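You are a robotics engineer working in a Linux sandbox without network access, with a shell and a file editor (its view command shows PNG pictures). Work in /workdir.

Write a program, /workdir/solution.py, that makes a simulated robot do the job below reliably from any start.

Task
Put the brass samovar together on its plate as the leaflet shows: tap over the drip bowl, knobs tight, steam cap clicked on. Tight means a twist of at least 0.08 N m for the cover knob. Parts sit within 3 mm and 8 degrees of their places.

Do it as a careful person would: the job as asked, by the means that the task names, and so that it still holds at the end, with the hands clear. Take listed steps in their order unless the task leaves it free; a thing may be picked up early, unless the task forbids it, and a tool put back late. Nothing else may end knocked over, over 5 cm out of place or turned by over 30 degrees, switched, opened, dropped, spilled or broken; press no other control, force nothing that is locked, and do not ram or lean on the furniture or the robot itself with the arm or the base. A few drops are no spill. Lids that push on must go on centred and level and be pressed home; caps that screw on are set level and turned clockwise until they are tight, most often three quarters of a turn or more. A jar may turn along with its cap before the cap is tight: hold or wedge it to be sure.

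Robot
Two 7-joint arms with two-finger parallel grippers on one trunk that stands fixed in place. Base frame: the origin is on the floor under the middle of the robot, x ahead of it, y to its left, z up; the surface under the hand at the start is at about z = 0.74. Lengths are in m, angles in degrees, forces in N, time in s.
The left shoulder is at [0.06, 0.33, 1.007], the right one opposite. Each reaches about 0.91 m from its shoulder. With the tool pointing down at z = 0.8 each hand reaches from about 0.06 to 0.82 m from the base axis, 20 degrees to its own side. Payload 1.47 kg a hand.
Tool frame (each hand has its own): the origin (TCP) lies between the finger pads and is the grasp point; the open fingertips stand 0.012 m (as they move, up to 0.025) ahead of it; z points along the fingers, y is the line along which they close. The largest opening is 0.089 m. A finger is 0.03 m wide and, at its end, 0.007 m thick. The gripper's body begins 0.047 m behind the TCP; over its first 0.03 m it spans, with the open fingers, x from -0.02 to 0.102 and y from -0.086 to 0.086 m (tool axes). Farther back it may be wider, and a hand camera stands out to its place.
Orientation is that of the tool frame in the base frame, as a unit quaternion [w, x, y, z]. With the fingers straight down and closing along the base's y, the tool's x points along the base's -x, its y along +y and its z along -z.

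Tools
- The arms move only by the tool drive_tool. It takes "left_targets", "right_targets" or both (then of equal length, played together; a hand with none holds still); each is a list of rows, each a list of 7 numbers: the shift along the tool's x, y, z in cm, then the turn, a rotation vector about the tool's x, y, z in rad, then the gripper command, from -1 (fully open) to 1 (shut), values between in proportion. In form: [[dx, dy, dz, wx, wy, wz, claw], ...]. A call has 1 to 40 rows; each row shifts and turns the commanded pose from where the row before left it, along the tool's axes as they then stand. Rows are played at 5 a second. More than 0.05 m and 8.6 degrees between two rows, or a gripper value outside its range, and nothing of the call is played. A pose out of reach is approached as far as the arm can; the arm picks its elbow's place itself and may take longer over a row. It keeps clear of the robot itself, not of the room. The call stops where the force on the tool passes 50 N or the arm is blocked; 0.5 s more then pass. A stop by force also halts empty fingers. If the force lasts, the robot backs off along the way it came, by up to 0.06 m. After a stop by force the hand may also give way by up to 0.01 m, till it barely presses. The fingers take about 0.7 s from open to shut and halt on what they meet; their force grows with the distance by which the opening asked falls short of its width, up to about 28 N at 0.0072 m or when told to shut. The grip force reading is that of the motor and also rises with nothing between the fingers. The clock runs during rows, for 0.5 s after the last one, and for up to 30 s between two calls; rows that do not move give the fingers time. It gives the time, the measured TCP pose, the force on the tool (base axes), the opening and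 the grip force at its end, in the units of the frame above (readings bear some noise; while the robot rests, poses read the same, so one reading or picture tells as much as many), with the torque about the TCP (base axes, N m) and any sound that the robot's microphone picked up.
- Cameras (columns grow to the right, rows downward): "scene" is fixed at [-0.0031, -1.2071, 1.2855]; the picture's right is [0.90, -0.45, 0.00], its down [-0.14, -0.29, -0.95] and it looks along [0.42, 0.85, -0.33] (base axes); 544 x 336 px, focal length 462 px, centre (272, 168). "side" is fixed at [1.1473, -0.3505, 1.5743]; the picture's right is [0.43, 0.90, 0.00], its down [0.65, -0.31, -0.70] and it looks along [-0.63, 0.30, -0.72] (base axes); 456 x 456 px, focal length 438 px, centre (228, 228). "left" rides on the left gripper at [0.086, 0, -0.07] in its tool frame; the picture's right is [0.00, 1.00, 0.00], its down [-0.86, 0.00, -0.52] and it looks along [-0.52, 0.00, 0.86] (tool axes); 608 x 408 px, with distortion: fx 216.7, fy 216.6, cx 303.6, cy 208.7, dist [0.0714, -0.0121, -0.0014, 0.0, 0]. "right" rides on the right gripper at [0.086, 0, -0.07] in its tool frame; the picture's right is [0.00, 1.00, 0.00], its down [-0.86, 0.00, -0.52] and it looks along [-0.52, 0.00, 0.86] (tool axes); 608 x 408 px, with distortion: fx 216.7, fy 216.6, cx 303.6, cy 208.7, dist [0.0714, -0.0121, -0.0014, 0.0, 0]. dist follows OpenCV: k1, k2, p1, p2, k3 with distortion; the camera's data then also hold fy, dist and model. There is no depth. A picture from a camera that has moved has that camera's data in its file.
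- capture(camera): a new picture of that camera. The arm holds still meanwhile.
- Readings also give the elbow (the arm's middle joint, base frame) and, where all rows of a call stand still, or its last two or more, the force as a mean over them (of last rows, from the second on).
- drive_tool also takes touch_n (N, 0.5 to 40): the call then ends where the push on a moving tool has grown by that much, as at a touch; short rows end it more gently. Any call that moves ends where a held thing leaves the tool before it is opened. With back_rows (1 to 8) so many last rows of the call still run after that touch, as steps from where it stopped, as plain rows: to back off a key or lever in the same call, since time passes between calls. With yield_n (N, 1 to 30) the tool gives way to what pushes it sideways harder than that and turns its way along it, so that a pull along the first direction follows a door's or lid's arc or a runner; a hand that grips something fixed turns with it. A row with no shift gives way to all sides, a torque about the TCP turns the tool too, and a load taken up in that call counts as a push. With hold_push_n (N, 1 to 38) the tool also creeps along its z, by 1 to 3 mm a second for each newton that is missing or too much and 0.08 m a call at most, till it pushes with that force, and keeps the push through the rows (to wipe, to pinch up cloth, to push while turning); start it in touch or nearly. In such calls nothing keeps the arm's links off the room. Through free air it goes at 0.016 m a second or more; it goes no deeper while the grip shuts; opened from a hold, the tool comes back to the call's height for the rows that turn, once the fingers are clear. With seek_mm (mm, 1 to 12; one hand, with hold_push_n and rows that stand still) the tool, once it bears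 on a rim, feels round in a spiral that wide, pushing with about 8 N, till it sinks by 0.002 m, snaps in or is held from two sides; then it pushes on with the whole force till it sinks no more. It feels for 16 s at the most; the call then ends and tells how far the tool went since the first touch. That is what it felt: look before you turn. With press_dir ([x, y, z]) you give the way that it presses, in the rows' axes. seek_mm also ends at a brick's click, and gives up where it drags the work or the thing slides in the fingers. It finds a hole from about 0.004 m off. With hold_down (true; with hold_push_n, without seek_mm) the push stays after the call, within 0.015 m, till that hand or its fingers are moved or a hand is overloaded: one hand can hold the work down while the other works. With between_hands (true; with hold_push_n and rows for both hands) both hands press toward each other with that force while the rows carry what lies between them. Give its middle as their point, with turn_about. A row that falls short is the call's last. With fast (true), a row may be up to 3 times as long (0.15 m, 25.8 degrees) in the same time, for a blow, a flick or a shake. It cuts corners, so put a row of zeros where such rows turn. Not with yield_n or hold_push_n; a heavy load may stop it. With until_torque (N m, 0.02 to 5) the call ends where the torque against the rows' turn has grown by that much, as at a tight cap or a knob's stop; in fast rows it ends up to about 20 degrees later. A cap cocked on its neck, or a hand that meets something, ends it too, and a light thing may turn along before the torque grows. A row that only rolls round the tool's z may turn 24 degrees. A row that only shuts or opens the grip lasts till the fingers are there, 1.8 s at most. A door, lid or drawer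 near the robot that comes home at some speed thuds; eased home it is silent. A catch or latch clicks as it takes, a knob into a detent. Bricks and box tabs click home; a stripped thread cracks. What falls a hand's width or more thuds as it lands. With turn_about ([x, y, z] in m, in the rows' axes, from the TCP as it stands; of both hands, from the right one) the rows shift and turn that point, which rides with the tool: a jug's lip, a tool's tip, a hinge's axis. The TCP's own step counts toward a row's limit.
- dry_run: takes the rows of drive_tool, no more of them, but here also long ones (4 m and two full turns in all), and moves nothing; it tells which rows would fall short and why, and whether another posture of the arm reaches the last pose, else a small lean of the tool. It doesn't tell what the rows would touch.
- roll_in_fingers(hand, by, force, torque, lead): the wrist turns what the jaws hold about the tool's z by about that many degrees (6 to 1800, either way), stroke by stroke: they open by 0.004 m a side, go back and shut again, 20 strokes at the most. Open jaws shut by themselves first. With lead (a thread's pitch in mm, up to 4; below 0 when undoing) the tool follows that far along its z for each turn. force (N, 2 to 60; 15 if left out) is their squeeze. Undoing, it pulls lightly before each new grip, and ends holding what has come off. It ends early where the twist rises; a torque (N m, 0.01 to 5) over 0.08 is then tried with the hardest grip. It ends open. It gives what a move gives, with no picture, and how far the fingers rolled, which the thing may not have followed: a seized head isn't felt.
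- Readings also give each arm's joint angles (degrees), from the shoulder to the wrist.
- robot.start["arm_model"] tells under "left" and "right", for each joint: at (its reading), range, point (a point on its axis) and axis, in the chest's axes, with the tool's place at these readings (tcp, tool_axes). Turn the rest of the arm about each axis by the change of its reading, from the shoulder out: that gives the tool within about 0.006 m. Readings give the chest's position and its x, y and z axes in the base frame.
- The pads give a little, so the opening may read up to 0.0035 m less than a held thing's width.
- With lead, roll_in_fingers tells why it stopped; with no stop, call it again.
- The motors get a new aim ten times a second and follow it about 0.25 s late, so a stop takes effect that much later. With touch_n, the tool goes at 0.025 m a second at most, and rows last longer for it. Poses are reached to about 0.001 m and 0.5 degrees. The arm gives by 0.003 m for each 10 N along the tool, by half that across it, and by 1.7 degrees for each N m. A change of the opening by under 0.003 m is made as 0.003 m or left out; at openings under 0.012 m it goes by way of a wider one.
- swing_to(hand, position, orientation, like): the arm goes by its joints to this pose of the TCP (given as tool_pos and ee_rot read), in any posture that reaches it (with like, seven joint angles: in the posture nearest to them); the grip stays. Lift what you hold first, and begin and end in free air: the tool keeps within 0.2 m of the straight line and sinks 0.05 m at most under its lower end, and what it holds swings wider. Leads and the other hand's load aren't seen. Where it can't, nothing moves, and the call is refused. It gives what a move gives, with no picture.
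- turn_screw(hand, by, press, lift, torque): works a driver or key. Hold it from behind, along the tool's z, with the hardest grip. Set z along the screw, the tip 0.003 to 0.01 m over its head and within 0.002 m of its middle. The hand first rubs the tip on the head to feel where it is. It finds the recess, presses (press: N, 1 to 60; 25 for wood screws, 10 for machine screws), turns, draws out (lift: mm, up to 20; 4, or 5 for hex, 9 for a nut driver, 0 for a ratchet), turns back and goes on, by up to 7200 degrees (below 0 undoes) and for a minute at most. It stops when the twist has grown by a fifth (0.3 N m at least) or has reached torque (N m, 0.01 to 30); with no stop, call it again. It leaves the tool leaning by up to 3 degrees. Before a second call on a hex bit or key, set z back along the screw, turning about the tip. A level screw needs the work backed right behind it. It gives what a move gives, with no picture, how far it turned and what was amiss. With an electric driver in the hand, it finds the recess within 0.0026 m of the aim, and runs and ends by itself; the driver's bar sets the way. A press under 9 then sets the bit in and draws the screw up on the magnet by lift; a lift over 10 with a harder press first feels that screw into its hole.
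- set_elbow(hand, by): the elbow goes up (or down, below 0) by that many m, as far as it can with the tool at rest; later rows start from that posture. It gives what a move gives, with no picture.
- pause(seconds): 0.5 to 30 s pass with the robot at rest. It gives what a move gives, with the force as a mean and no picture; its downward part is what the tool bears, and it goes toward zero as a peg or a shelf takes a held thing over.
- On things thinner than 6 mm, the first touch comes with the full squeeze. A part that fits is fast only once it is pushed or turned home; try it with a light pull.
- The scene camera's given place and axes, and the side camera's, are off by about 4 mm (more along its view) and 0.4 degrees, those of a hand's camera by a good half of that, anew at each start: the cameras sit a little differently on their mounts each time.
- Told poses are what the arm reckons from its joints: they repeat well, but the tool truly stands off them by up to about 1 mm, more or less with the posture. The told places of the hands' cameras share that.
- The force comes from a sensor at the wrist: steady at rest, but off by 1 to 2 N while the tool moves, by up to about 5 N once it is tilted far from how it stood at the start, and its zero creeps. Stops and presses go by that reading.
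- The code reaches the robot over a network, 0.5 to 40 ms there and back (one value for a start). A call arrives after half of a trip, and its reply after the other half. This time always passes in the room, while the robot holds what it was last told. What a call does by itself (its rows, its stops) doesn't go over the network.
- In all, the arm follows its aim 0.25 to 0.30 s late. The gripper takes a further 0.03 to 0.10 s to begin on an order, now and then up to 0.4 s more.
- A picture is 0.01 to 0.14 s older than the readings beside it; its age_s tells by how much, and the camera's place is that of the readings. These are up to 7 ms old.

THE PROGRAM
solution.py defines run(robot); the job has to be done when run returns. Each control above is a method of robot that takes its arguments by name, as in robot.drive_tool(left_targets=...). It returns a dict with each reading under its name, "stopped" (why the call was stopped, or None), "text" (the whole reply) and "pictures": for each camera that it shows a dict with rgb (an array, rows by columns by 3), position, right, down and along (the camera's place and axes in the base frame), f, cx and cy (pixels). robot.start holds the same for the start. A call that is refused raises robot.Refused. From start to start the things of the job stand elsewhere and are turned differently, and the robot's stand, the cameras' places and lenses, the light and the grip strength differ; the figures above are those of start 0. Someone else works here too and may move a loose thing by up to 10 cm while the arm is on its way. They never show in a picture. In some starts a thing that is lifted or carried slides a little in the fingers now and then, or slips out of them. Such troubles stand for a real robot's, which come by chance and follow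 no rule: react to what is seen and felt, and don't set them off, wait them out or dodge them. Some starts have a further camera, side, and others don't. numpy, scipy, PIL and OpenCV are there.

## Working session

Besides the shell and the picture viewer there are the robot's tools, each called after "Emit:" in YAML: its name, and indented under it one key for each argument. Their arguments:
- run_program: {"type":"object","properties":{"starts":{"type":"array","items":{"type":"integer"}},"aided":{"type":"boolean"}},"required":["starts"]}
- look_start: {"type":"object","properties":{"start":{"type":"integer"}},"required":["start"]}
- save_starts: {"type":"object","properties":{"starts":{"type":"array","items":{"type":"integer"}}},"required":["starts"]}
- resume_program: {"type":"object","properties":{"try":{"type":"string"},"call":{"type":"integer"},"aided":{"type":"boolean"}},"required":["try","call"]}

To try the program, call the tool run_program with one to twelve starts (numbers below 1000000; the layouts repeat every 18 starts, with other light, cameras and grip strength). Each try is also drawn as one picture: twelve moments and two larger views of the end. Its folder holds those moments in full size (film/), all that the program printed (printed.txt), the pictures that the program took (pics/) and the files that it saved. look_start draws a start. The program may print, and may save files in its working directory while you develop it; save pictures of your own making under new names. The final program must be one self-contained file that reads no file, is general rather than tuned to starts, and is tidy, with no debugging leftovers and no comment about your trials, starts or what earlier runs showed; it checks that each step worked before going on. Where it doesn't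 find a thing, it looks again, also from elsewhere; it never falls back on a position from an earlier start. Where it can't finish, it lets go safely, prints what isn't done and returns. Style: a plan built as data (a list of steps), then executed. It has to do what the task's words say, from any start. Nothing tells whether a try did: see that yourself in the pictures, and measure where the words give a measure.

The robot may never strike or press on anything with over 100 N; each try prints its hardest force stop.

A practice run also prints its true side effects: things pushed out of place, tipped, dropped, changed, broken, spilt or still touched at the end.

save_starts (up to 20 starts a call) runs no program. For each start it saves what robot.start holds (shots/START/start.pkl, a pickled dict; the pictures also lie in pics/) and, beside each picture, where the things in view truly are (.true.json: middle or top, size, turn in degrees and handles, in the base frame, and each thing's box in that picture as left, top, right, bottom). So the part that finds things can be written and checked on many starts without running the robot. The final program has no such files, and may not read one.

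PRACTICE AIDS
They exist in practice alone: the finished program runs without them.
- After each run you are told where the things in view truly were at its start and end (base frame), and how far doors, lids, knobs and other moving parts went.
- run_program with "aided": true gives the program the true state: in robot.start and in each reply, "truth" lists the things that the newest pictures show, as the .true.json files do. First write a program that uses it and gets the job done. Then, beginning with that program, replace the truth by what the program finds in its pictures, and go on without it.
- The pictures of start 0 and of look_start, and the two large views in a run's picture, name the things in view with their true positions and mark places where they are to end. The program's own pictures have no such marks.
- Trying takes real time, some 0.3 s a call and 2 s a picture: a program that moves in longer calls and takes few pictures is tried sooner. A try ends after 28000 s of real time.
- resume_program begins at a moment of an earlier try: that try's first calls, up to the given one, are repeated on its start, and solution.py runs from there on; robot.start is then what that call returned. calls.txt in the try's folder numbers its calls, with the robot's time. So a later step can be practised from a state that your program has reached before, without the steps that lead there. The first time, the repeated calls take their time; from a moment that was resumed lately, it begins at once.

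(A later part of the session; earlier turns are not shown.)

```bash
cd /workdir; cat src/f_finding.py
```

```text
# ---------------------------------------------------------------- fitting and finding things in pictures

def edge_spacing(thing, view):
    return max(2 * view.pixel_size(thing.middle), thing.kind.shape.radius / 45)


def seen_edges(thing, view, others, which=slice(None)):
    """The thing's edges that this view shows: points and directions in the base frame."""
    points, ways = thing.kind.shape.edges(apply(inverse(thing.at), view.eye[:3, 3]), edge_spacing(thing, view), which)
    points, ways = apply(thing.at, points), ways @ thing.at[:3, :3].T
    keep = np.linalg.norm(np.cross(ways, unit(points - view.eye[:3, 3])), axis=1) > 0.3
    keep[keep] = view.sees(points[keep], [t for t in others if t.name != thing.name])
    return points[keep], ways[keep]


def fit(beliefs, views, others=(), reaches=(6, 4, 3, 2), expected=None):
    """Move the things (the keys of beliefs) so that their edges meet those in the views.
    expected: the pose about which the first one's belief is spread, if not its present one."""
    things = list(beliefs)
    others = [*things, *[t for t in others if t not in beliefs]]
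    first_view, first_depth = 6 * len(things), 6 * len(things) + 3 * len(views)
    depths = [np.linalg.norm(t.middle - v.eye[:3, 3]) * 0.0002 / t.kind.shape.radius for t in things for v in views]
    prior = 3 * np.linalg.inv(block_diag(*beliefs.values(), np.eye(3 * len(views)) * 0.0006 ** 2, np.diag(depths) ** 2))
    drift = np.zeros(len(prior))
    if expected is not None:
        first = things[0]
        drift[:6] = *first.middle - apply(expected, first.kind.shape.middle), *rotation_vector(first.at @ inverse(expected))
    for reach in reaches:
        rows = []
        for (i, thing), (j, view) in product(enumerate(things), enumerate(views)):
            points, ways = seen_edges(thing, view, others)
            if len(points) < 4:
                continue
            ray, depth = unit(thing.middle - view.eye[:3, 3]), first_depth + i * len(views) + j
            own = slice(first_view + 3 * j, first_view + 3 * j + 3)
            pixels, normals, slopes = view.edge_frames(points + drift[own] + ray * drift[depth], ways)
            block = np.zeros((len(points), len(prior)))
            block[:, 6 * i:6 * i + 6] = np.c_[slopes, np.cross(points - thing.middle, slopes)]
            block[:, own], block[:, depth] = slopes, slopes @ ray
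            rows.append((block, *view.edge_peaks(pixels, normals, reach)))
        if not rows:
            return
        change = solve_edges(*map(np.concatenate, zip(*rows)), prior, drift, reach / 2)[0]
        drift += change
        for i, thing in enumerate(things):
            thing.at = shift(change[6 * i:6 * i + 3]) @ spin(change[6 * i + 3:6 * i + 6], thing.middle) @ thing.at


def evidence(thing, views, others=(), which=slice(None)):
    """How much of the thing's edges the views bear out, and how much of them they should show (in metres)."""
    back, borne, due = inverse(thing.at), 0, 0
    for view in views:
        points, ways = seen_edges(thing, view, others, which)
        weights = thing.kind.shape.boldness(apply(back, points), ways @ thing.at[:3, :3], apply(back, view.eye[:3, 3]))
        weights *= edge_spacing(thing, view)
        borne, due = borne + view.agreement(*view.normals(points, ways), 0) @ weights, due + weights.sum()
    return borne, due


def likeness(thing, views, others=()):
    """How well the views bear the thing out where it is taken to be: about 0.6 if it is there, 0.1 if not."""
    borne, due = evidence(thing, views, others)
    return borne / max(due, thing.kind.shape.radius * np.clip(4 * len(views), 4, 12))


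def spin_about_axis(thing, views, others, scope=180):
    """Turn a thing with a round body about its axis to where its other solids show best."""
    def gain(at):
        borne, due = evidence(Thing(thing.name, thing.kind, at), views, others, slice(thing.kind.body, None))
        return borne - 0.15 * due

    for angles in (range(-scope, scope + 1, 4), range(-2, 3)):
        thing.at = max((thing.at @ turn(Z, angle) for angle in angles), key=gain)


def track(thing, spread, views, others):
    """Find a thing again that may have moved by about this much; its likeness."""
    rng, expected = np.random.default_rng(2), thing.at
    draws = rng.normal(0, 1, (1500, 6)) * rng.uniform(0.2, 1.8, (1500, 1))
    moves = draws @ np.linalg.cholesky(spread).T
    poses = np.tile(np.eye(4), (len(moves), 1, 1))
    poses[:, :3, :3] = Rotation.from_rotvec(moves[:, 3:]).as_matrix()
    poses[:, :3, 3] = moves[:, :3] + thing.middle - poses[:, :3, :3] @ thing.middle
    scores = np.zeros(len(moves))
    for view in views:
        points, ways = seen_edges(thing, view, others)
        some = slice(None, None, len(points) // 120 + 1)
        pixels = view.project(apply_each(poses, points[some]))
        scores += view.agreement(pixels, view.normals(points[some], ways[some])[1], 2).sum(1)
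    found = distinct(list(zip(scores, poses @ expected)), thing.kind, 3, 0.004)
    trials = [Thing(thing.name, thing.kind, at) for at in (expected, *[at for _, at in found])]
    for trial in trials:
        fit({trial: spread}, views, others, (6, 4, 2), expected)
    thing.at = max(trials, key=lambda trial: likeness(trial, views, others) + 0.03 * (trial is trials[0])).at
    if thing.kind.body:
        spin_about_axis(thing, views, others, 12)
    return likeness(thing, views, others)


def best_views(views, point, count, others=()):
    """The nearest views that show this point."""
    showing = [v for v in views if v.sees(point + 0.008 * np.r_[np.eye(3), -np.eye(3)], others).mean() > 0.6]
    return sorted(showing, key=lambda v: v.pixel_size(point) * (2 - unit(point - v.eye[:3, 3]) @ v.eye[:3, 2]))[:count]


def scan(kind, views, spot, floors, reach, step=None, rests=None):
    """Poses of a thing near a spot, on these floors and in each of its rests, by how well its outline shows."""
    rests, step = kind.rests if rests is None else rests, step or max(0.002, kind.shape.radius / 12)
    lifts = -apply_each(rests, kind.skin - kind.shape.middle)[..., 2].min(1)
    line = np.arange(-round(reach / step), round(reach / step) + 1) * step
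    offsets = np.array([(x, y, z - floors[0]) for x in line for y in line for z in floors if np.hypot(x, y) < reach + step / 2])
    middles = np.c_[np.tile(spot[:2], (len(rests), 1)), floors[0] + lifts]
    total, count = np.zeros((len(rests), len(offsets))), np.full((len(rests), len(offsets)), 25.0)
    for view in views:
        centre = middles.mean(0)
        blur = int(np.clip(round(0.6 * step / view.pixel_size(centre)), 1, 4))
        moves = (view.project(centre + offsets) - view.project(centre)).astype(np.float32)
        numbers = np.argmax(np.einsum('nji,nj->ni', rests[:, :3, :3], view.eye[:3, 3] - middles) @ COMPASS.T, 1)
        for k, number in enumerate(numbers):
            points, ways = kind.outline(number)
            R = rests[k, :3, :3]
            pixels, normals = view.normals((points - kind.shape.middle) @ R.T + middles[k], ways @ R.T)
            shown = view.shows(pixels)
            total[k] += view.agreement(pixels[shown].astype(np.float32) + moves[:, None], normals[shown], blur).sum(1)
            count[k] += shown.sum()
    scores = total / count
    best = scores.argmax(1)
    return sorted(((scores[k, b], shift(middles[k] + offsets[b]) @ rests[k] @ shift(-kind.shape.middle))
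                   for k, b in enumerate(best)), key=lambda found: -found[0])


def coverage(thing, views, others=()):
    """How well the thing's silhouette coincides with what shows its colours nearby, from 0 to 1."""
    shape, back = thing.kind.shape, inverse(thing.at)
    grid = np.array([(a, b, 0) for a in range(-12, 13) for b in range(-12, 13) if a * a + b * b < 150]) * shape.radius / 8
    others = [t for t in others if t.kind.cue != 'wood']
    both, either, whole = 0, 0, [20]
    for view in views:
        eye = view.eye[:3, 3]
        points = apply(align(Z, thing.middle - eye), grid) + thing.middle
        points += unit(points - eye) * shape.radius
        inside, seen = shape.hides(apply(back, points), apply(back, eye)), view.sees(points, others)
        whole.append(inside.sum())
        points, inside = points[seen], inside[seen]
        colours = {solid.colour for solid in shape.solids}
        tint = np.max([sample(view.tint(colour), view.project(points)) for colour in colours], 0) / 100
        both, either = both + tint[inside].sum(), either + inside.sum() + tint[~inside].sum()
    return both / max(either, max(whole) * np.clip(0.7 * len(views), 1, 2.5))


def cue_maps(kind, views, points, others):
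    """At each of these places (..., 3), how much of the kind's cue the views agree to see, apart from known things."""
    total, weight = np.zeros(points.shape[:-1]), np.full(points.shape[:-1], 5.0)
    for view in views:
        cue, free = view.tint(kind.cue) / np.float32(100), view.free.copy()
        if kind.shape.radius < 0.055:
            cue = (0.4 + 0.6 * cue) * view.bustle / 100
        for thing in others:
            for solid in thing.kind.shape.solids[thing.kind.cue == 'wood':]:
                fill_hull(free, view.project(apply(thing.at, solid.corners)), 4)
        pixels = view.project(points)
        share = sample(free, pixels) * np.linalg.norm(points - view.eye[:3, 3], axis=-1) ** -3
        total, weight = total + share * np.sqrt(sample(cue, pixels) + 0.01), weight + share
    return (total / weight) ** 2


def spots(kind, views, low, high, others, count):
    """The likeliest places for a thing of this kind between two corners."""
    step = max(0.002, kind.shape.radius / 10)
    own = np.concatenate([solid.corners for solid in kind.shape.solids if solid.colour == kind.cue])
    heights = {round(apply(rest, own)[:, 2].mean() - apply(rest, kind.skin)[:, 2].min(), 2) for rest in kind.rests}
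    axes = np.arange(low[0], high[0], step), np.arange(low[1], high[1], step), np.array([*heights]) + (low[2] + high[2]) / 2
    points = np.stack(np.meshgrid(*axes, indexing='ij'), -1)
    seen, size = cue_maps(kind, views, points, others), np.ptp(own, axis=0)[:2].mean() / step / 3.5 * np.array([1, 1, 0])
    strength = (ndimage.gaussian_filter(seen, size) - 0.5 * ndimage.gaussian_filter(seen, 2.5 * size)).max(2)
    found, places = [], points[:, :, 0]
    while len(found) < count and strength.max() > 0.04:
        found.append(places[np.unravel_index(strength.argmax(), strength.shape)])
        strength[np.linalg.norm(places - found[-1], axis=2) < max(0.013, 0.8 * kind.shape.radius)] = 0
    return found


def squared_up(thing):
    """The thing's pose set exactly upright or on its side where it nearly is, and whether that was so."""
    axis = thing.at[:3, 2]
    if axis[2] > 0.995:
        return align(axis, Z, thing.middle) @ thing.at, True
    if abs(axis[2]) < 0.1 and not thing.kind.turns:
        return align(axis, axis * (1, 1, 0), thing.middle) @ thing.at, True
    return thing.at, False


def refine(thing, views, room):
    """Fit a loose thing to the views, at first freely and then as it rests on what is below it."""
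    others = room.known(thing)
    fit({thing: belief(0.01, 15)}, views, others)
    thing.at, square = squared_up(thing)
    drop = room.drop(thing)
    resting = abs(drop) < 0.005
    thing.at = shift(-Z * drop * resting) @ thing.at
    fit({thing: belief((0.003, 0.003, 0.0003 if resting else 0.003), (0.5, 0.5, 5) if square and resting else 4)},
        views, others, (3, 2, 2))


def merit(thing, views, room):
    """How sure it is that a loose thing lies just there: over 0.5 if so."""
    others = room.known(thing)
    misfit = max(abs(room.drop(thing)) - 0.003, 0)
    return 0.7 * likeness(thing, views, others) + 0.5 * coverage(thing, views, others) - min(30 * misfit, 0.3)


def distinct(found, kind, count, apart=None):
    """The best few of these pairs of score and pose that differ from each other."""
    reach = kind.shape.radius
    marks = kind.shape.middle + reach * np.array([Z, -Z, X * (kind.turns == 1)])
    chosen = []
    for score, at in sorted(found, key=lambda pair: -pair[0]):
        if all(np.linalg.norm(apply(at - other, marks), axis=1).max() > (apart or 0.7 * reach) for _, other in chosen):
            chosen.append((score, at))
        if len(chosen) == count:
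            break
    return chosen


def identify(thing, views, places, room, reach):
    """The merit of the best pose for a loose thing near one of these places, and that pose."""
    kind, others, found = thing.kind.core, room.known(thing), []
    for place in places:
        found += distinct(scan(kind, best_views(views, place, 4, others), place, room.floors(place, reach), reach), kind, 5)
    trials = [(score, Thing(thing.name, kind, at)) for score, at in distinct(found, kind, 14)]
    found = [(score + merit(trial, best_views(views, trial.middle, 3), room) / 2, trial.at) for score, trial in trials]
    trials = [Thing(thing.name, kind, at) for _, at in distinct(found, kind, 3 if kind.shape.radius > 0.033 else 5)]
    merits = []
    for trial in trials:
        refine(trial, best_views(views, trial.middle, 5, others), room)
        merits.append(merit(trial, best_views(views, trial.middle, 5), room))
    best = Thing(thing.name, thing.kind, trials[np.argmax(merits)].at)
    if thing.kind.body:
        seeing = best_views(views, best.middle, 5, others)
        spin_about_axis(best, seeing[:3], others)
        refine(best, seeing, room)
    return max(merits), best.at


def search(thing, views, room, low, high):
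    """The best pose for a loose thing between two corners, and its merit."""
    radius = thing.kind.core.shape.radius
    places = spots(thing.kind.core, views, low, high, room.known(thing), 5 if radius > 0.055 else 18)
    return identify(thing, views, places, room, max(0.012, 0.8 * radius)) if places else (0, None)


def search_fixture(thing, views, low, high, yaws, others=()):
    """Find a thing that stands upright at a known height between two corners; its likeness."""
    kind, found = thing.kind, []
    rests = np.array([turn(Z, yaw) for yaw in yaws])
    for x, y in product(*[np.arange(a + 0.025, b + 0.025, 0.05) for a, b in zip(low[:2], high[:2])]):
        found += scan(kind, views, np.array([x, y]), [low[2]], 0.036, 0.006, rests)[:1]
    trials = [Thing(thing.name, kind, at) for _, at in sorted(found, key=lambda pair: -pair[0])[:4]]
    for trial in trials:
        fit({trial: belief((0.01, 0.01, 0.0003), (0.05, 0.05, 4))}, views, others, (8, 6, 4, 3, 2))
    thing.at = max(trials, key=lambda trial: likeness(trial, views, others)).at
    return likeness(thing, views, others)
```

```bash
cd /workdir; cat src/g_arm.py src/h_holds.py
```

```text
# ---------------------------------------------------------------- moving one arm

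JOINT_EFFORT = np.array([2, 2, 2, 2, 2, 2, 1]) / 400


class Link:
    """The robot and its latest readings."""

    def __init__(self, robot):
        self.robot = robot
        self.readings = robot.start

    def call(self, control, **arguments):
        try:
            self.readings = getattr(self.robot, control)(**arguments)
        except self.robot.Refused as refusal:
            raise Refusal(f'{control} was refused: {refusal}') from None
        return self.readings


class Arm:
    """One arm with its hand and camera, and the thing that it holds (load)."""

    def __init__(self, link, room, side):
        self.link, self.room, self.side = link, room, side
        start = link.readings
        self.chain = Chain(start['arm_model'][side], pose(np.transpose(start['chest axes']), start['chest position']))
        self.shoulder = self.chain.points[1]
        self.outward = np.sign(self.shoulder[1])
        self.other = None
        self.claw = -1.0
        self.load = self.in_hand = None
        self.camera = Camera(MOUNT)
        self.aim = self.tool
        self.rest = min(self.chain.solve((shift(0.28, 0.36 * self.outward, 1.14) @ turn(X, 180))[None], 8)[0], key=self.chain.strain)

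    def reading(self, name):
        return np.array(self.link.readings[f'{self.side}_{name}'], float)

    @property
    def tool(self):
        return pose(Rotation.from_quat(self.reading('ee_rot'), scalar_first=True).as_matrix(), self.reading('tool_pos'))

    @property
    def joints(self):
        return self.reading('joint angles')

    @property
    def gap(self):
        return round(float(self.reading('finger_gap')), 3)

    # ---- what it takes up room with

    def hand_and_load(self):
        hand = hand_balls(self.gap)
        if self.load is None:
            return hand
        skin = apply(self.in_hand, self.load.kind.skin)
        return np.r_[hand, np.c_[skin, np.zeros(len(skin))]]

    def body(self, joints=None):
        """All its balls in the base frame."""
        tools, limbs = self.chain.limbs((self.joints if joints is None else joints)[None])
        hand = self.hand_and_load()
        return np.r_[self.column(), np.c_[limbs[0], Chain.LIMB_RADII], np.c_[apply(tools[0], hand[:, :3]), hand[:, 3]]]

    def column(self):
        return np.array([(*self.shoulder - Z * drop, 0.08) for drop in (0.08, 0.16, 0.24)])

    def limb_clearance(self, joints, others, skip=()):
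        """How far the arm's links keep from the room, and they and the hand's bulk from the robot itself."""
        tools, limbs = self.chain.limbs(joints)
        hand = apply_each(tools, HAND_BULK[:, :3])
        own = np.linalg.norm(hand[:, :, None] - limbs[:, None, :10], axis=-1) - HAND_BULK[:, 3:] - Chain.LIMB_RADII[:10]
        middles, radii = np.concatenate([limbs, hand], 1), np.r_[Chain.LIMB_RADII, HAND_BULK[:, 3]]
        return np.minimum.reduce([self.room.clearance(limbs[:, 3:], radii[3:13], [self.load, *skip]), own.min((1, 2)),
                                  ball_clearance(middles[:, 9:], radii[9:], self.column()),
                                  ball_clearance(limbs, radii[:13], others)])

    def clearance(self, joints):
        """The least distance of the whole arm and its load from the room, itself and the other arm."""
        hand, others = self.hand_and_load(), self.other.body()
        middles = apply_each(self.chain.forward(joints)[0], hand[:, :3])
        return np.minimum.reduce([self.limb_clearance(joints, others), ball_clearance(middles, hand[:, 3], others),
                                  self.room.clearance(middles, hand[:, 3], [self.load, self.other.load])])

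    # ---- long moves, by the joints

    def waypoints(self, ends, count, rng):
        """Postures that a way between two postures may lead over: mostly higher and nearer to the shoulder."""
        tools = self.chain.forward(ends)[0]
        home, back = unit((self.shoulder - tools[:, :3, 3]) * (1, 1, 0)), -tools[:, :3, 2]
        raised = []
        for start, bend in ((Z, home), (back, Z), (unit(Y * self.outward + Z), home)):
            joints = ends
            for length in (0.04, 0.09, 0.15, 0.22, 0.3):
                targets = tools.copy()
                targets[:, :3, 3] += length * (start + 2 * length * bend)
                joints, good = self.chain.follow(joints, targets)
                raised += list(joints[good])
        raised += [end - np.eye(7)[1] * back for end in ends for back in (15, 35)]
        mixed = ends[0] + rng.uniform(0, 1, (count, 1)) * (ends[1] - ends[0])
        mixed += rng.uniform(0, 0.7, (count, 1)) * (Chain.EASY - mixed) * (0, 1, 1, 1, 1, 1, 0)
        mixed += rng.normal(0, 14, (count, 7)) - np.eye(7)[1] * rng.uniform(0, 40, (count, 1))
        found = np.clip(np.r_[raised, mixed], self.chain.low + 10, self.chain.high - 10)
        return found[self.clearance(found) > 0.025]

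    def stretch(self, a, b):
        """Postures on the straight way from a to b, close enough for nothing to slip between them."""
        return np.linspace(a, b, int(abs(b - a) @ (0.7, 0.7, 0.5, 0.5, 0.3, 0.3, 0.15) / 1.1) + 3)

    def route(self, goal, counts):
        """The corners of a free way to the goal posture, or None."""
        nodes, rng = np.array([self.joints, goal]), np.random.default_rng(1)
        wanted = self.clearance(nodes)
        wanted = np.minimum(wanted - 0.3 * abs(wanted), 0.022)
        tilts = self.load_tilts(nodes)
        free = {}

        def passable(i, j):
            if (i, j) not in free:
                way = self.stretch(nodes[i], nodes[j])
                tips = self.chain.forward(way)[0]
                need = np.minimum(0.022, (wanted + 0.1 * distance(tips[:, None], ends)).min(1))
                free[i, j] = self.load_tilts(way).max() < tilts.max() + 25 and all(
                    np.all(self.clearance(way[part]) > need[part] - 1e-3) for part in (slice(1, None, 4), slice(None)))
            return free[i, j]

        ends = self.chain.forward(nodes)[0]
        for count in counts:
            if count:
                nodes = np.r_[nodes, self.waypoints(nodes[:2], count, rng)]
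            costs = cdist(nodes, nodes, 'euclidean', w=(2, 2, 1, 1, 0.5, 0.5, 0.25)) + 40
            for _ in range(2 * count + 1):
                for (i, j), good in free.items():
                    costs[i, j] *= good
                before = dijkstra(costs, indices=0, return_predecessors=True)[1]
                if before[1] < 0:
                    break
                way = [1]
                while way[0]:
                    way.insert(0, before[way[0]])
                if all(passable(i, j) for i, j in zip(way, way[1:])):
                    return nodes[way[1:]]
        return None

    def load_tilts(self, joints):
        if self.load is None:
            return np.zeros(len(joints))
        return np.degrees(np.arccos(np.clip((self.chain.forward(joints)[0] @ self.in_hand)[:, 2, 2], -1, 1)))

    def swing(self, goal, splits=3):
        """Go straight in joint space, in legs that bend and sag little and that the robot accepts."""
        if abs(goal - self.joints).max() < 1:
            return
        way = np.linspace(self.joints, goal, 21)
        tools = self.chain.forward(way)[0]
        places = tools[:, :3, 3]
        bend = np.linalg.norm(places - np.linspace(places[0], places[-1], 21), axis=1).max()
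        reply = None
        if not splits or bend < 0.15 and places[:, 2].min() > places[[0, -1], 2].min() - 0.035:
            orientation = Rotation.from_matrix(tools[-1, :3, :3]).as_quat(scalar_first=True)
            with suppress(Refusal):
                reply = self.link.call('swing_to', hand=self.side, position=places[-1].tolist(),
                                       orientation=orientation.tolist(), like=goal.tolist())
        if reply is None:
            if not splits:
                raise Refusal(f'the {self.side} arm would not swing that way')
            self.swing(way[10], splits - 1)
            self.swing(goal, splits - 1)
            return
        self.aim = tools[-1]
        self.carry()
        if reply['stopped']:
            raise Setback(f"the {self.side} arm was stopped: {reply['stopped']}")

    def reach_any(self, joints, costs, margin=0.025):
        """Travel to the cheapest of these postures that keeps clear and has a free way to it; its number, or None."""
        order = np.argsort(costs + self.chain.strain(joints) + self.effort(joints))
        failed = []
        for batch in np.array_split(order, len(order) // 60 + 1):
            for number in batch[self.clearance(joints[batch]) > margin] if len(batch) else ():
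                if any(abs(joints[number] - other).max() < 25 for other in failed):
                    continue
                corners = self.route(joints[number], (0, 12, 40) if len(joints) > 5 else (0, 12, 30, 60, 90))
                if corners is not None:
                    with suppress(Refusal):
                        for corner in corners:
                            self.swing(corner)
                        return number
                failed.append(joints[number])
                if len(failed) == 6:
                    return None
        return None

    def effort(self, joints):
        return abs(joints - self.joints) @ JOINT_EFFORT

    # ---- short moves, along straight lines

    def drive(self, poses, **options):
        """Lead the tool through these poses; why it was stopped, if it was."""
        if distance(self.aim, self.tool) > 0.0025 or angle_between(self.aim, self.tool) > 2:
            self.aim = self.tool
        for first in range(0, len(poses), 40):
            way = np.r_[[self.aim], poses[first:first + 40]]
            steps = inverse(way[:-1]) @ way[1:]
            rows = np.c_[100 * steps[:, :3, 3], rotation_vector(steps), np.full(len(steps), self.claw)].tolist()
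            stopped = self.link.call('drive_tool', **{f'{self.side}_targets': rows}, **options)['stopped']
            self.aim = way[-1]
            self.carry()
            if stopped:
                fine = np.concatenate([between(a, b, 20) for a, b in zip(way, way[1:])])
                self.aim = fine[np.argmin(distance(fine, self.tool) + angle_between(fine, self.tool) * MM)]
                return stopped
        return None

    def glide(self, target, step=0.015, **options):
        count = max(distance(self.tool, target) / step, angle_between(self.tool, target) / 6)
        return self.drive(between(self.aim, target, int(count) + 1), **options)

    def move(self, target, step=0.015):
        """Glide to a target through what should be free air."""
        if self.glide(target, step) or distance(self.tool, target) > 0.003:
            raise Setback(f'the {self.side} hand did not get where it was sent')

    def set_gap(self, gap):
        """Drive the fingers to this opening; 0 grips."""
        self.claw = float(np.clip(1 - 2 * gap / OPEN, -1, 1))
        self.link.call('drive_tool', **{f'{self.side}_targets': [[0, 0, 0, 0, 0, 0, self.claw]]})

    def carry(self):
        if self.load is not None:
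            self.load.at = self.tool @ self.in_hand

    # ---- its camera

    def picture(self):
        return self.link.robot.capture(camera=self.side)['pictures'][self.side]

    def fingers(self):
        pad = shift(0, self.gap / 2, fingertip(self.gap))
        return [Thing('finger', KINDS['pad'], self.tool @ turn(Z, angle) @ pad) for angle in (0, 180)]

    def bulk(self):
        """Its balls without those of the fingers and the load."""
        body = self.body()
        return body[body[:, 3] > 0.005]

    def view(self, picture=None):
        view = View(picture or self.picture(), self.camera, self.tool)
        mask_hand(view, self.gap)
        view.fingers, view.balls = self.other.fingers(), self.other.bulk()
        return view

    def aimed(self, eye, target, up):
        """The tool pose that puts the camera at eye, with target a little above the picture's middle."""
        along = unit(np.subtract(target, eye))
        return frame(-np.asarray(up), along, eye) @ turn(X, -15) @ inverse(self.camera.mount)

    def look_at(self, points, reach, elevations, unlike=(), through=()):
        """A view of these points from about this far, from another side than the views in unlike; None if there is none."""
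        middle = points.mean(0)
        things = [t for t in self.room.known() if t not in through] + self.other.fingers()
        bulk, targets, costs = self.other.bulk(), [], []
        for elevation, azimuth in product(elevations, range(0, 360, 20)):
            way = apply(turn(Z, azimuth) @ turn(Y, -elevation), X)
            shown = in_sight(middle + reach * way, points, things, bulk).mean()
            alike = max([abs(way @ unit(view.eye[:3, 3] - middle)) for view in unlike], default=0)
            if shown > 0.25 and alike < 0.88:
                for roll, farther in product(range(0, 360, 60), (1, 1.35, 1.8)):
                    targets.append(self.aimed(middle + farther * reach * way, middle, apply(turn(way, roll), Z)))
                    costs.append(10 * (1 - shown) + 6 * alike ** 2 + 4 * (farther - 1) + abs(elevation - elevations[0]) / 25)
        best = np.argsort(costs)[:700]
        if not len(best):
            return None
        joints, which = self.chain.solve(np.array(targets)[best], 2)
        return self.view() if self.reach_any(joints, np.array(costs)[best][which]) is not None else None
# ---------------------------------------------------------------- ways to take hold of a part

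@dataclass(eq=False)
class Hold:
    """The pads on two sides of a centre in the part, closing along across (millimetres and degrees).
    depths: from the fingertips back to the centre; offsets: from the pads' middle line to the centre;
    leans: of the tool about across, 0 being from above; azimuths: turns of all this about the part's z."""
    centre: tuple
    width: float
    depths: tuple
    leans: range = range(-90, 91, 15)
    offsets: tuple = (0,)
    azimuths: range = (0,)
    across: tuple = (0, 1, 0)
    play: float = 5
    cost: float = 0

    @property
    def gap(self):
        return min((self.width + 2 * self.play) * MM, OPEN)

    @cache
    def grips(self, kind):
        """The tool poses (part frame) that leave the part room between the open fingers, and their costs."""
        tools, costs = [], []
        sides = (1, -1) if kind.turns == 1 else (1,)
        for azimuth, lean, side, depth, offset in product(self.azimuths, self.leans, sides, self.depths, self.offsets):
            pads = frame(side * np.array(self.across), apply(turn(self.across, lean), -Z), np.array(self.centre) * MM)
            tools.append(turn(Z, azimuth) @ pads @ shift(-offset * MM, 0, depth * MM - fingertip(self.width * MM)))
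            costs.append(self.cost + (lean / 45) ** 2 + abs(depth - self.depths[0]) / 6 + (offset / 10) ** 2)
        tools, hand = np.array(tools), hand_balls(round(self.gap, 3))
        clear = (kind.shape.distance(apply_each(tools, hand[:, :3])) - hand[:, 3]).min(1) > 0.0008
        return tools[clear], np.array(costs)[clear]


HALF_ROUND = range(0, 180, 15)
HOLDS = {
    'foot': [Hold((0, 0, 49), 54, (12,), play=7)],
    'bowl': [Hold((0, 0, 27), 72, (10, 6), play=7)],
    'tank': [Hold((0, 57.4, 125), 5, (28, 17), range(-10, 11, 10), azimuths=range(0, 360, 15), play=7)],
    'handle': [Hold((20.7, 0, 26.6), 50, (7, 4.5, 2.5), range(-180, 180, 5), (0, -6, 6, -11, 11), play=4)],
    'lever': [Hold((0, 0, 39), 5.4, (3, 0, -2), offsets=(0, -8, 8), across=(1, 0, 0), play=3.5)],
    'tube': [Hold((0, 0, height), 40, (12,), cost=cost) for height, cost in ((118, 0), (130, 1))],
    'cover': [Hold((0, 0, 18), 49.4, (5.5, 3, 0), range(-30, 31, 10), (0, -8, 8), HALF_ROUND)],
    'cap': [Hold((0, 0, 10), 17, (6, 3), offsets=(0, -5, 5, -9, 9), play=4)],
    'knob': [Hold((0, 0, 21), 21, (8, 5, 2), offsets=(0, -5, 5, -9, 9), play=4)],
    'crown': [Hold((0, 0, 29.5), 60, (9, 5), play=6)],
    'pot': [Hold((0, 0, 63.5), 51.2, (4, 1), range(-30, 31, 10), (0, -8, 8), HALF_ROUND),
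            Hold((0, 0, 34), 82.6, (8,), range(-75, 76, 15), azimuths=(-30, -15, 0, 15, 30), across=(1, 0, 0), cost=2)],
    'lid': [Hold((0, 0, 25), 14.6, (7, 4), offsets=(0, -7, 7)), Hold((0, 0, 8.5), 48, (5, 2), cost=2)]}

BACK = 0.05


@dataclass
class Stations:
    """Places where one arm can take or leave a part: for each the grip's number, the part's pose, the postures
    drawn back from the part and lifted with it, and a cost."""
    grip: np.ndarray
    at: np.ndarray
    back: np.ndarray
    lifted: np.ndarray
    cost: np.ndarray


def roomy_grips(room, thing, at, grips, hold, lift):
    """The grips that leave room to come in open, to close and to lift: numbers, part poses, clearances."""
    if not thing.kind.turns and 1 < tilt_of(at) < 179:
        at = frame(np.cross(Z, at[:3, 2]), at[:3, 2], at[:3, 3])
    ats = at @ thing.kind.symmetries
    numbers, ats = np.repeat(np.arange(len(grips)), len(ats)), np.tile(ats, (len(grips), 1, 1))
    least = np.full(len(ats), 0.005)
    closed = [(hold.width * MM, 0, height) for height in np.linspace(0, lift, 4)]
    for gap, back, height in closed + [(hold.gap, back, 0) for back in (0, 0.012, 0.03, BACK)]:
        tools = shift(Z * height) @ ats @ grips[numbers] @ shift(0, 0, -back)
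        least = np.minimum(least, room.hand_room(tools, gap, [thing]))
        numbers, ats, least = (values[least > 0.0009] for values in (numbers, ats, least))
    return numbers, ats, least


def stations(arm, thing, grips, roomy, lift):
    """Those of the roomy grips at which this arm keeps clear and moves well, while the other one rests."""
    numbers, ats, least = roomy
    tools = ats @ grips[numbers]
    near = np.flatnonzero(np.linalg.norm(tools[:, :3, 3] - 0.2 * tools[:, :3, 2] - arm.shoulder, axis=1) < 0.8)
    if not len(near):
        return Stations(*[near] * 5)
    joints, which = arm.chain.solve(tools[near], 3)
    which = near[which]
    back, good = arm.chain.follow(joints, tools[which] @ shift(0, 0, -BACK))
    lifted, liftable = arm.chain.follow(joints, shift(Z * lift) @ tools[which])
    good &= liftable & (np.maximum(abs(back - joints), abs(lifted - joints)).max(1, initial=0) < 35)
    resting = arm.other.body(arm.other.rest)
    for postures in (joints, back):
        good[good] = arm.limb_clearance(postures[good], resting, [thing]) > 0.015
    which = which[good]
    return Stations(numbers[which], ats[which], back[good], lifted[good],
                    arm.chain.strain(joints[good]) + 0.003 / least[which])


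@dataclass
class Transfer:
    """How one arm takes a part so that it can leave it as wanted."""
    cost: float
    arm: Arm
    hold: Hold
    grip: np.ndarray
    at: np.ndarray
    back: np.ndarray


def transfers(arms, thing, goal, lift):
    """Ways to take a thing from where it lies to the goal pose, the cheapest first."""
    found = []
    for hold in HOLDS[thing.kind.name]:
        grips, costs = hold.grips(thing.kind)
        leaving = roomy_grips(arms[0].room, thing, goal, grips, hold, lift)
        usable = np.unique(leaving[0])
        numbers, ats, least = roomy_grips(arms[0].room, thing, thing.at, grips[usable], hold, 0.04)
        taking = usable[numbers], ats, least
        for arm in arms:
            takes = stations(arm, thing, grips, taking, 0.04)
            leaves = stations(arm, thing, grips, [values[np.isin(leaving[0], takes.grip)] for values in leaving], lift)
            for number in np.unique(leaves.grip):
                i, j = np.flatnonzero(takes.grip == number), np.flatnonzero(leaves.grip == number)
                onward = cdist(takes.lifted[i], leaves.lifted[j], 'cityblock', w=JOINT_EFFORT) + leaves.cost[j]
                total = costs[number] + takes.cost[i] + onward.min(1) + arm.effort(takes.back[i]) / 2
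                found += [Transfer(total[k], arm, hold, grips[number], takes.at[i[k]], takes.back[i[k]])
                          for k in np.argsort(total)[:3]]
    return sorted(found, key=lambda transfer: transfer.cost)
```

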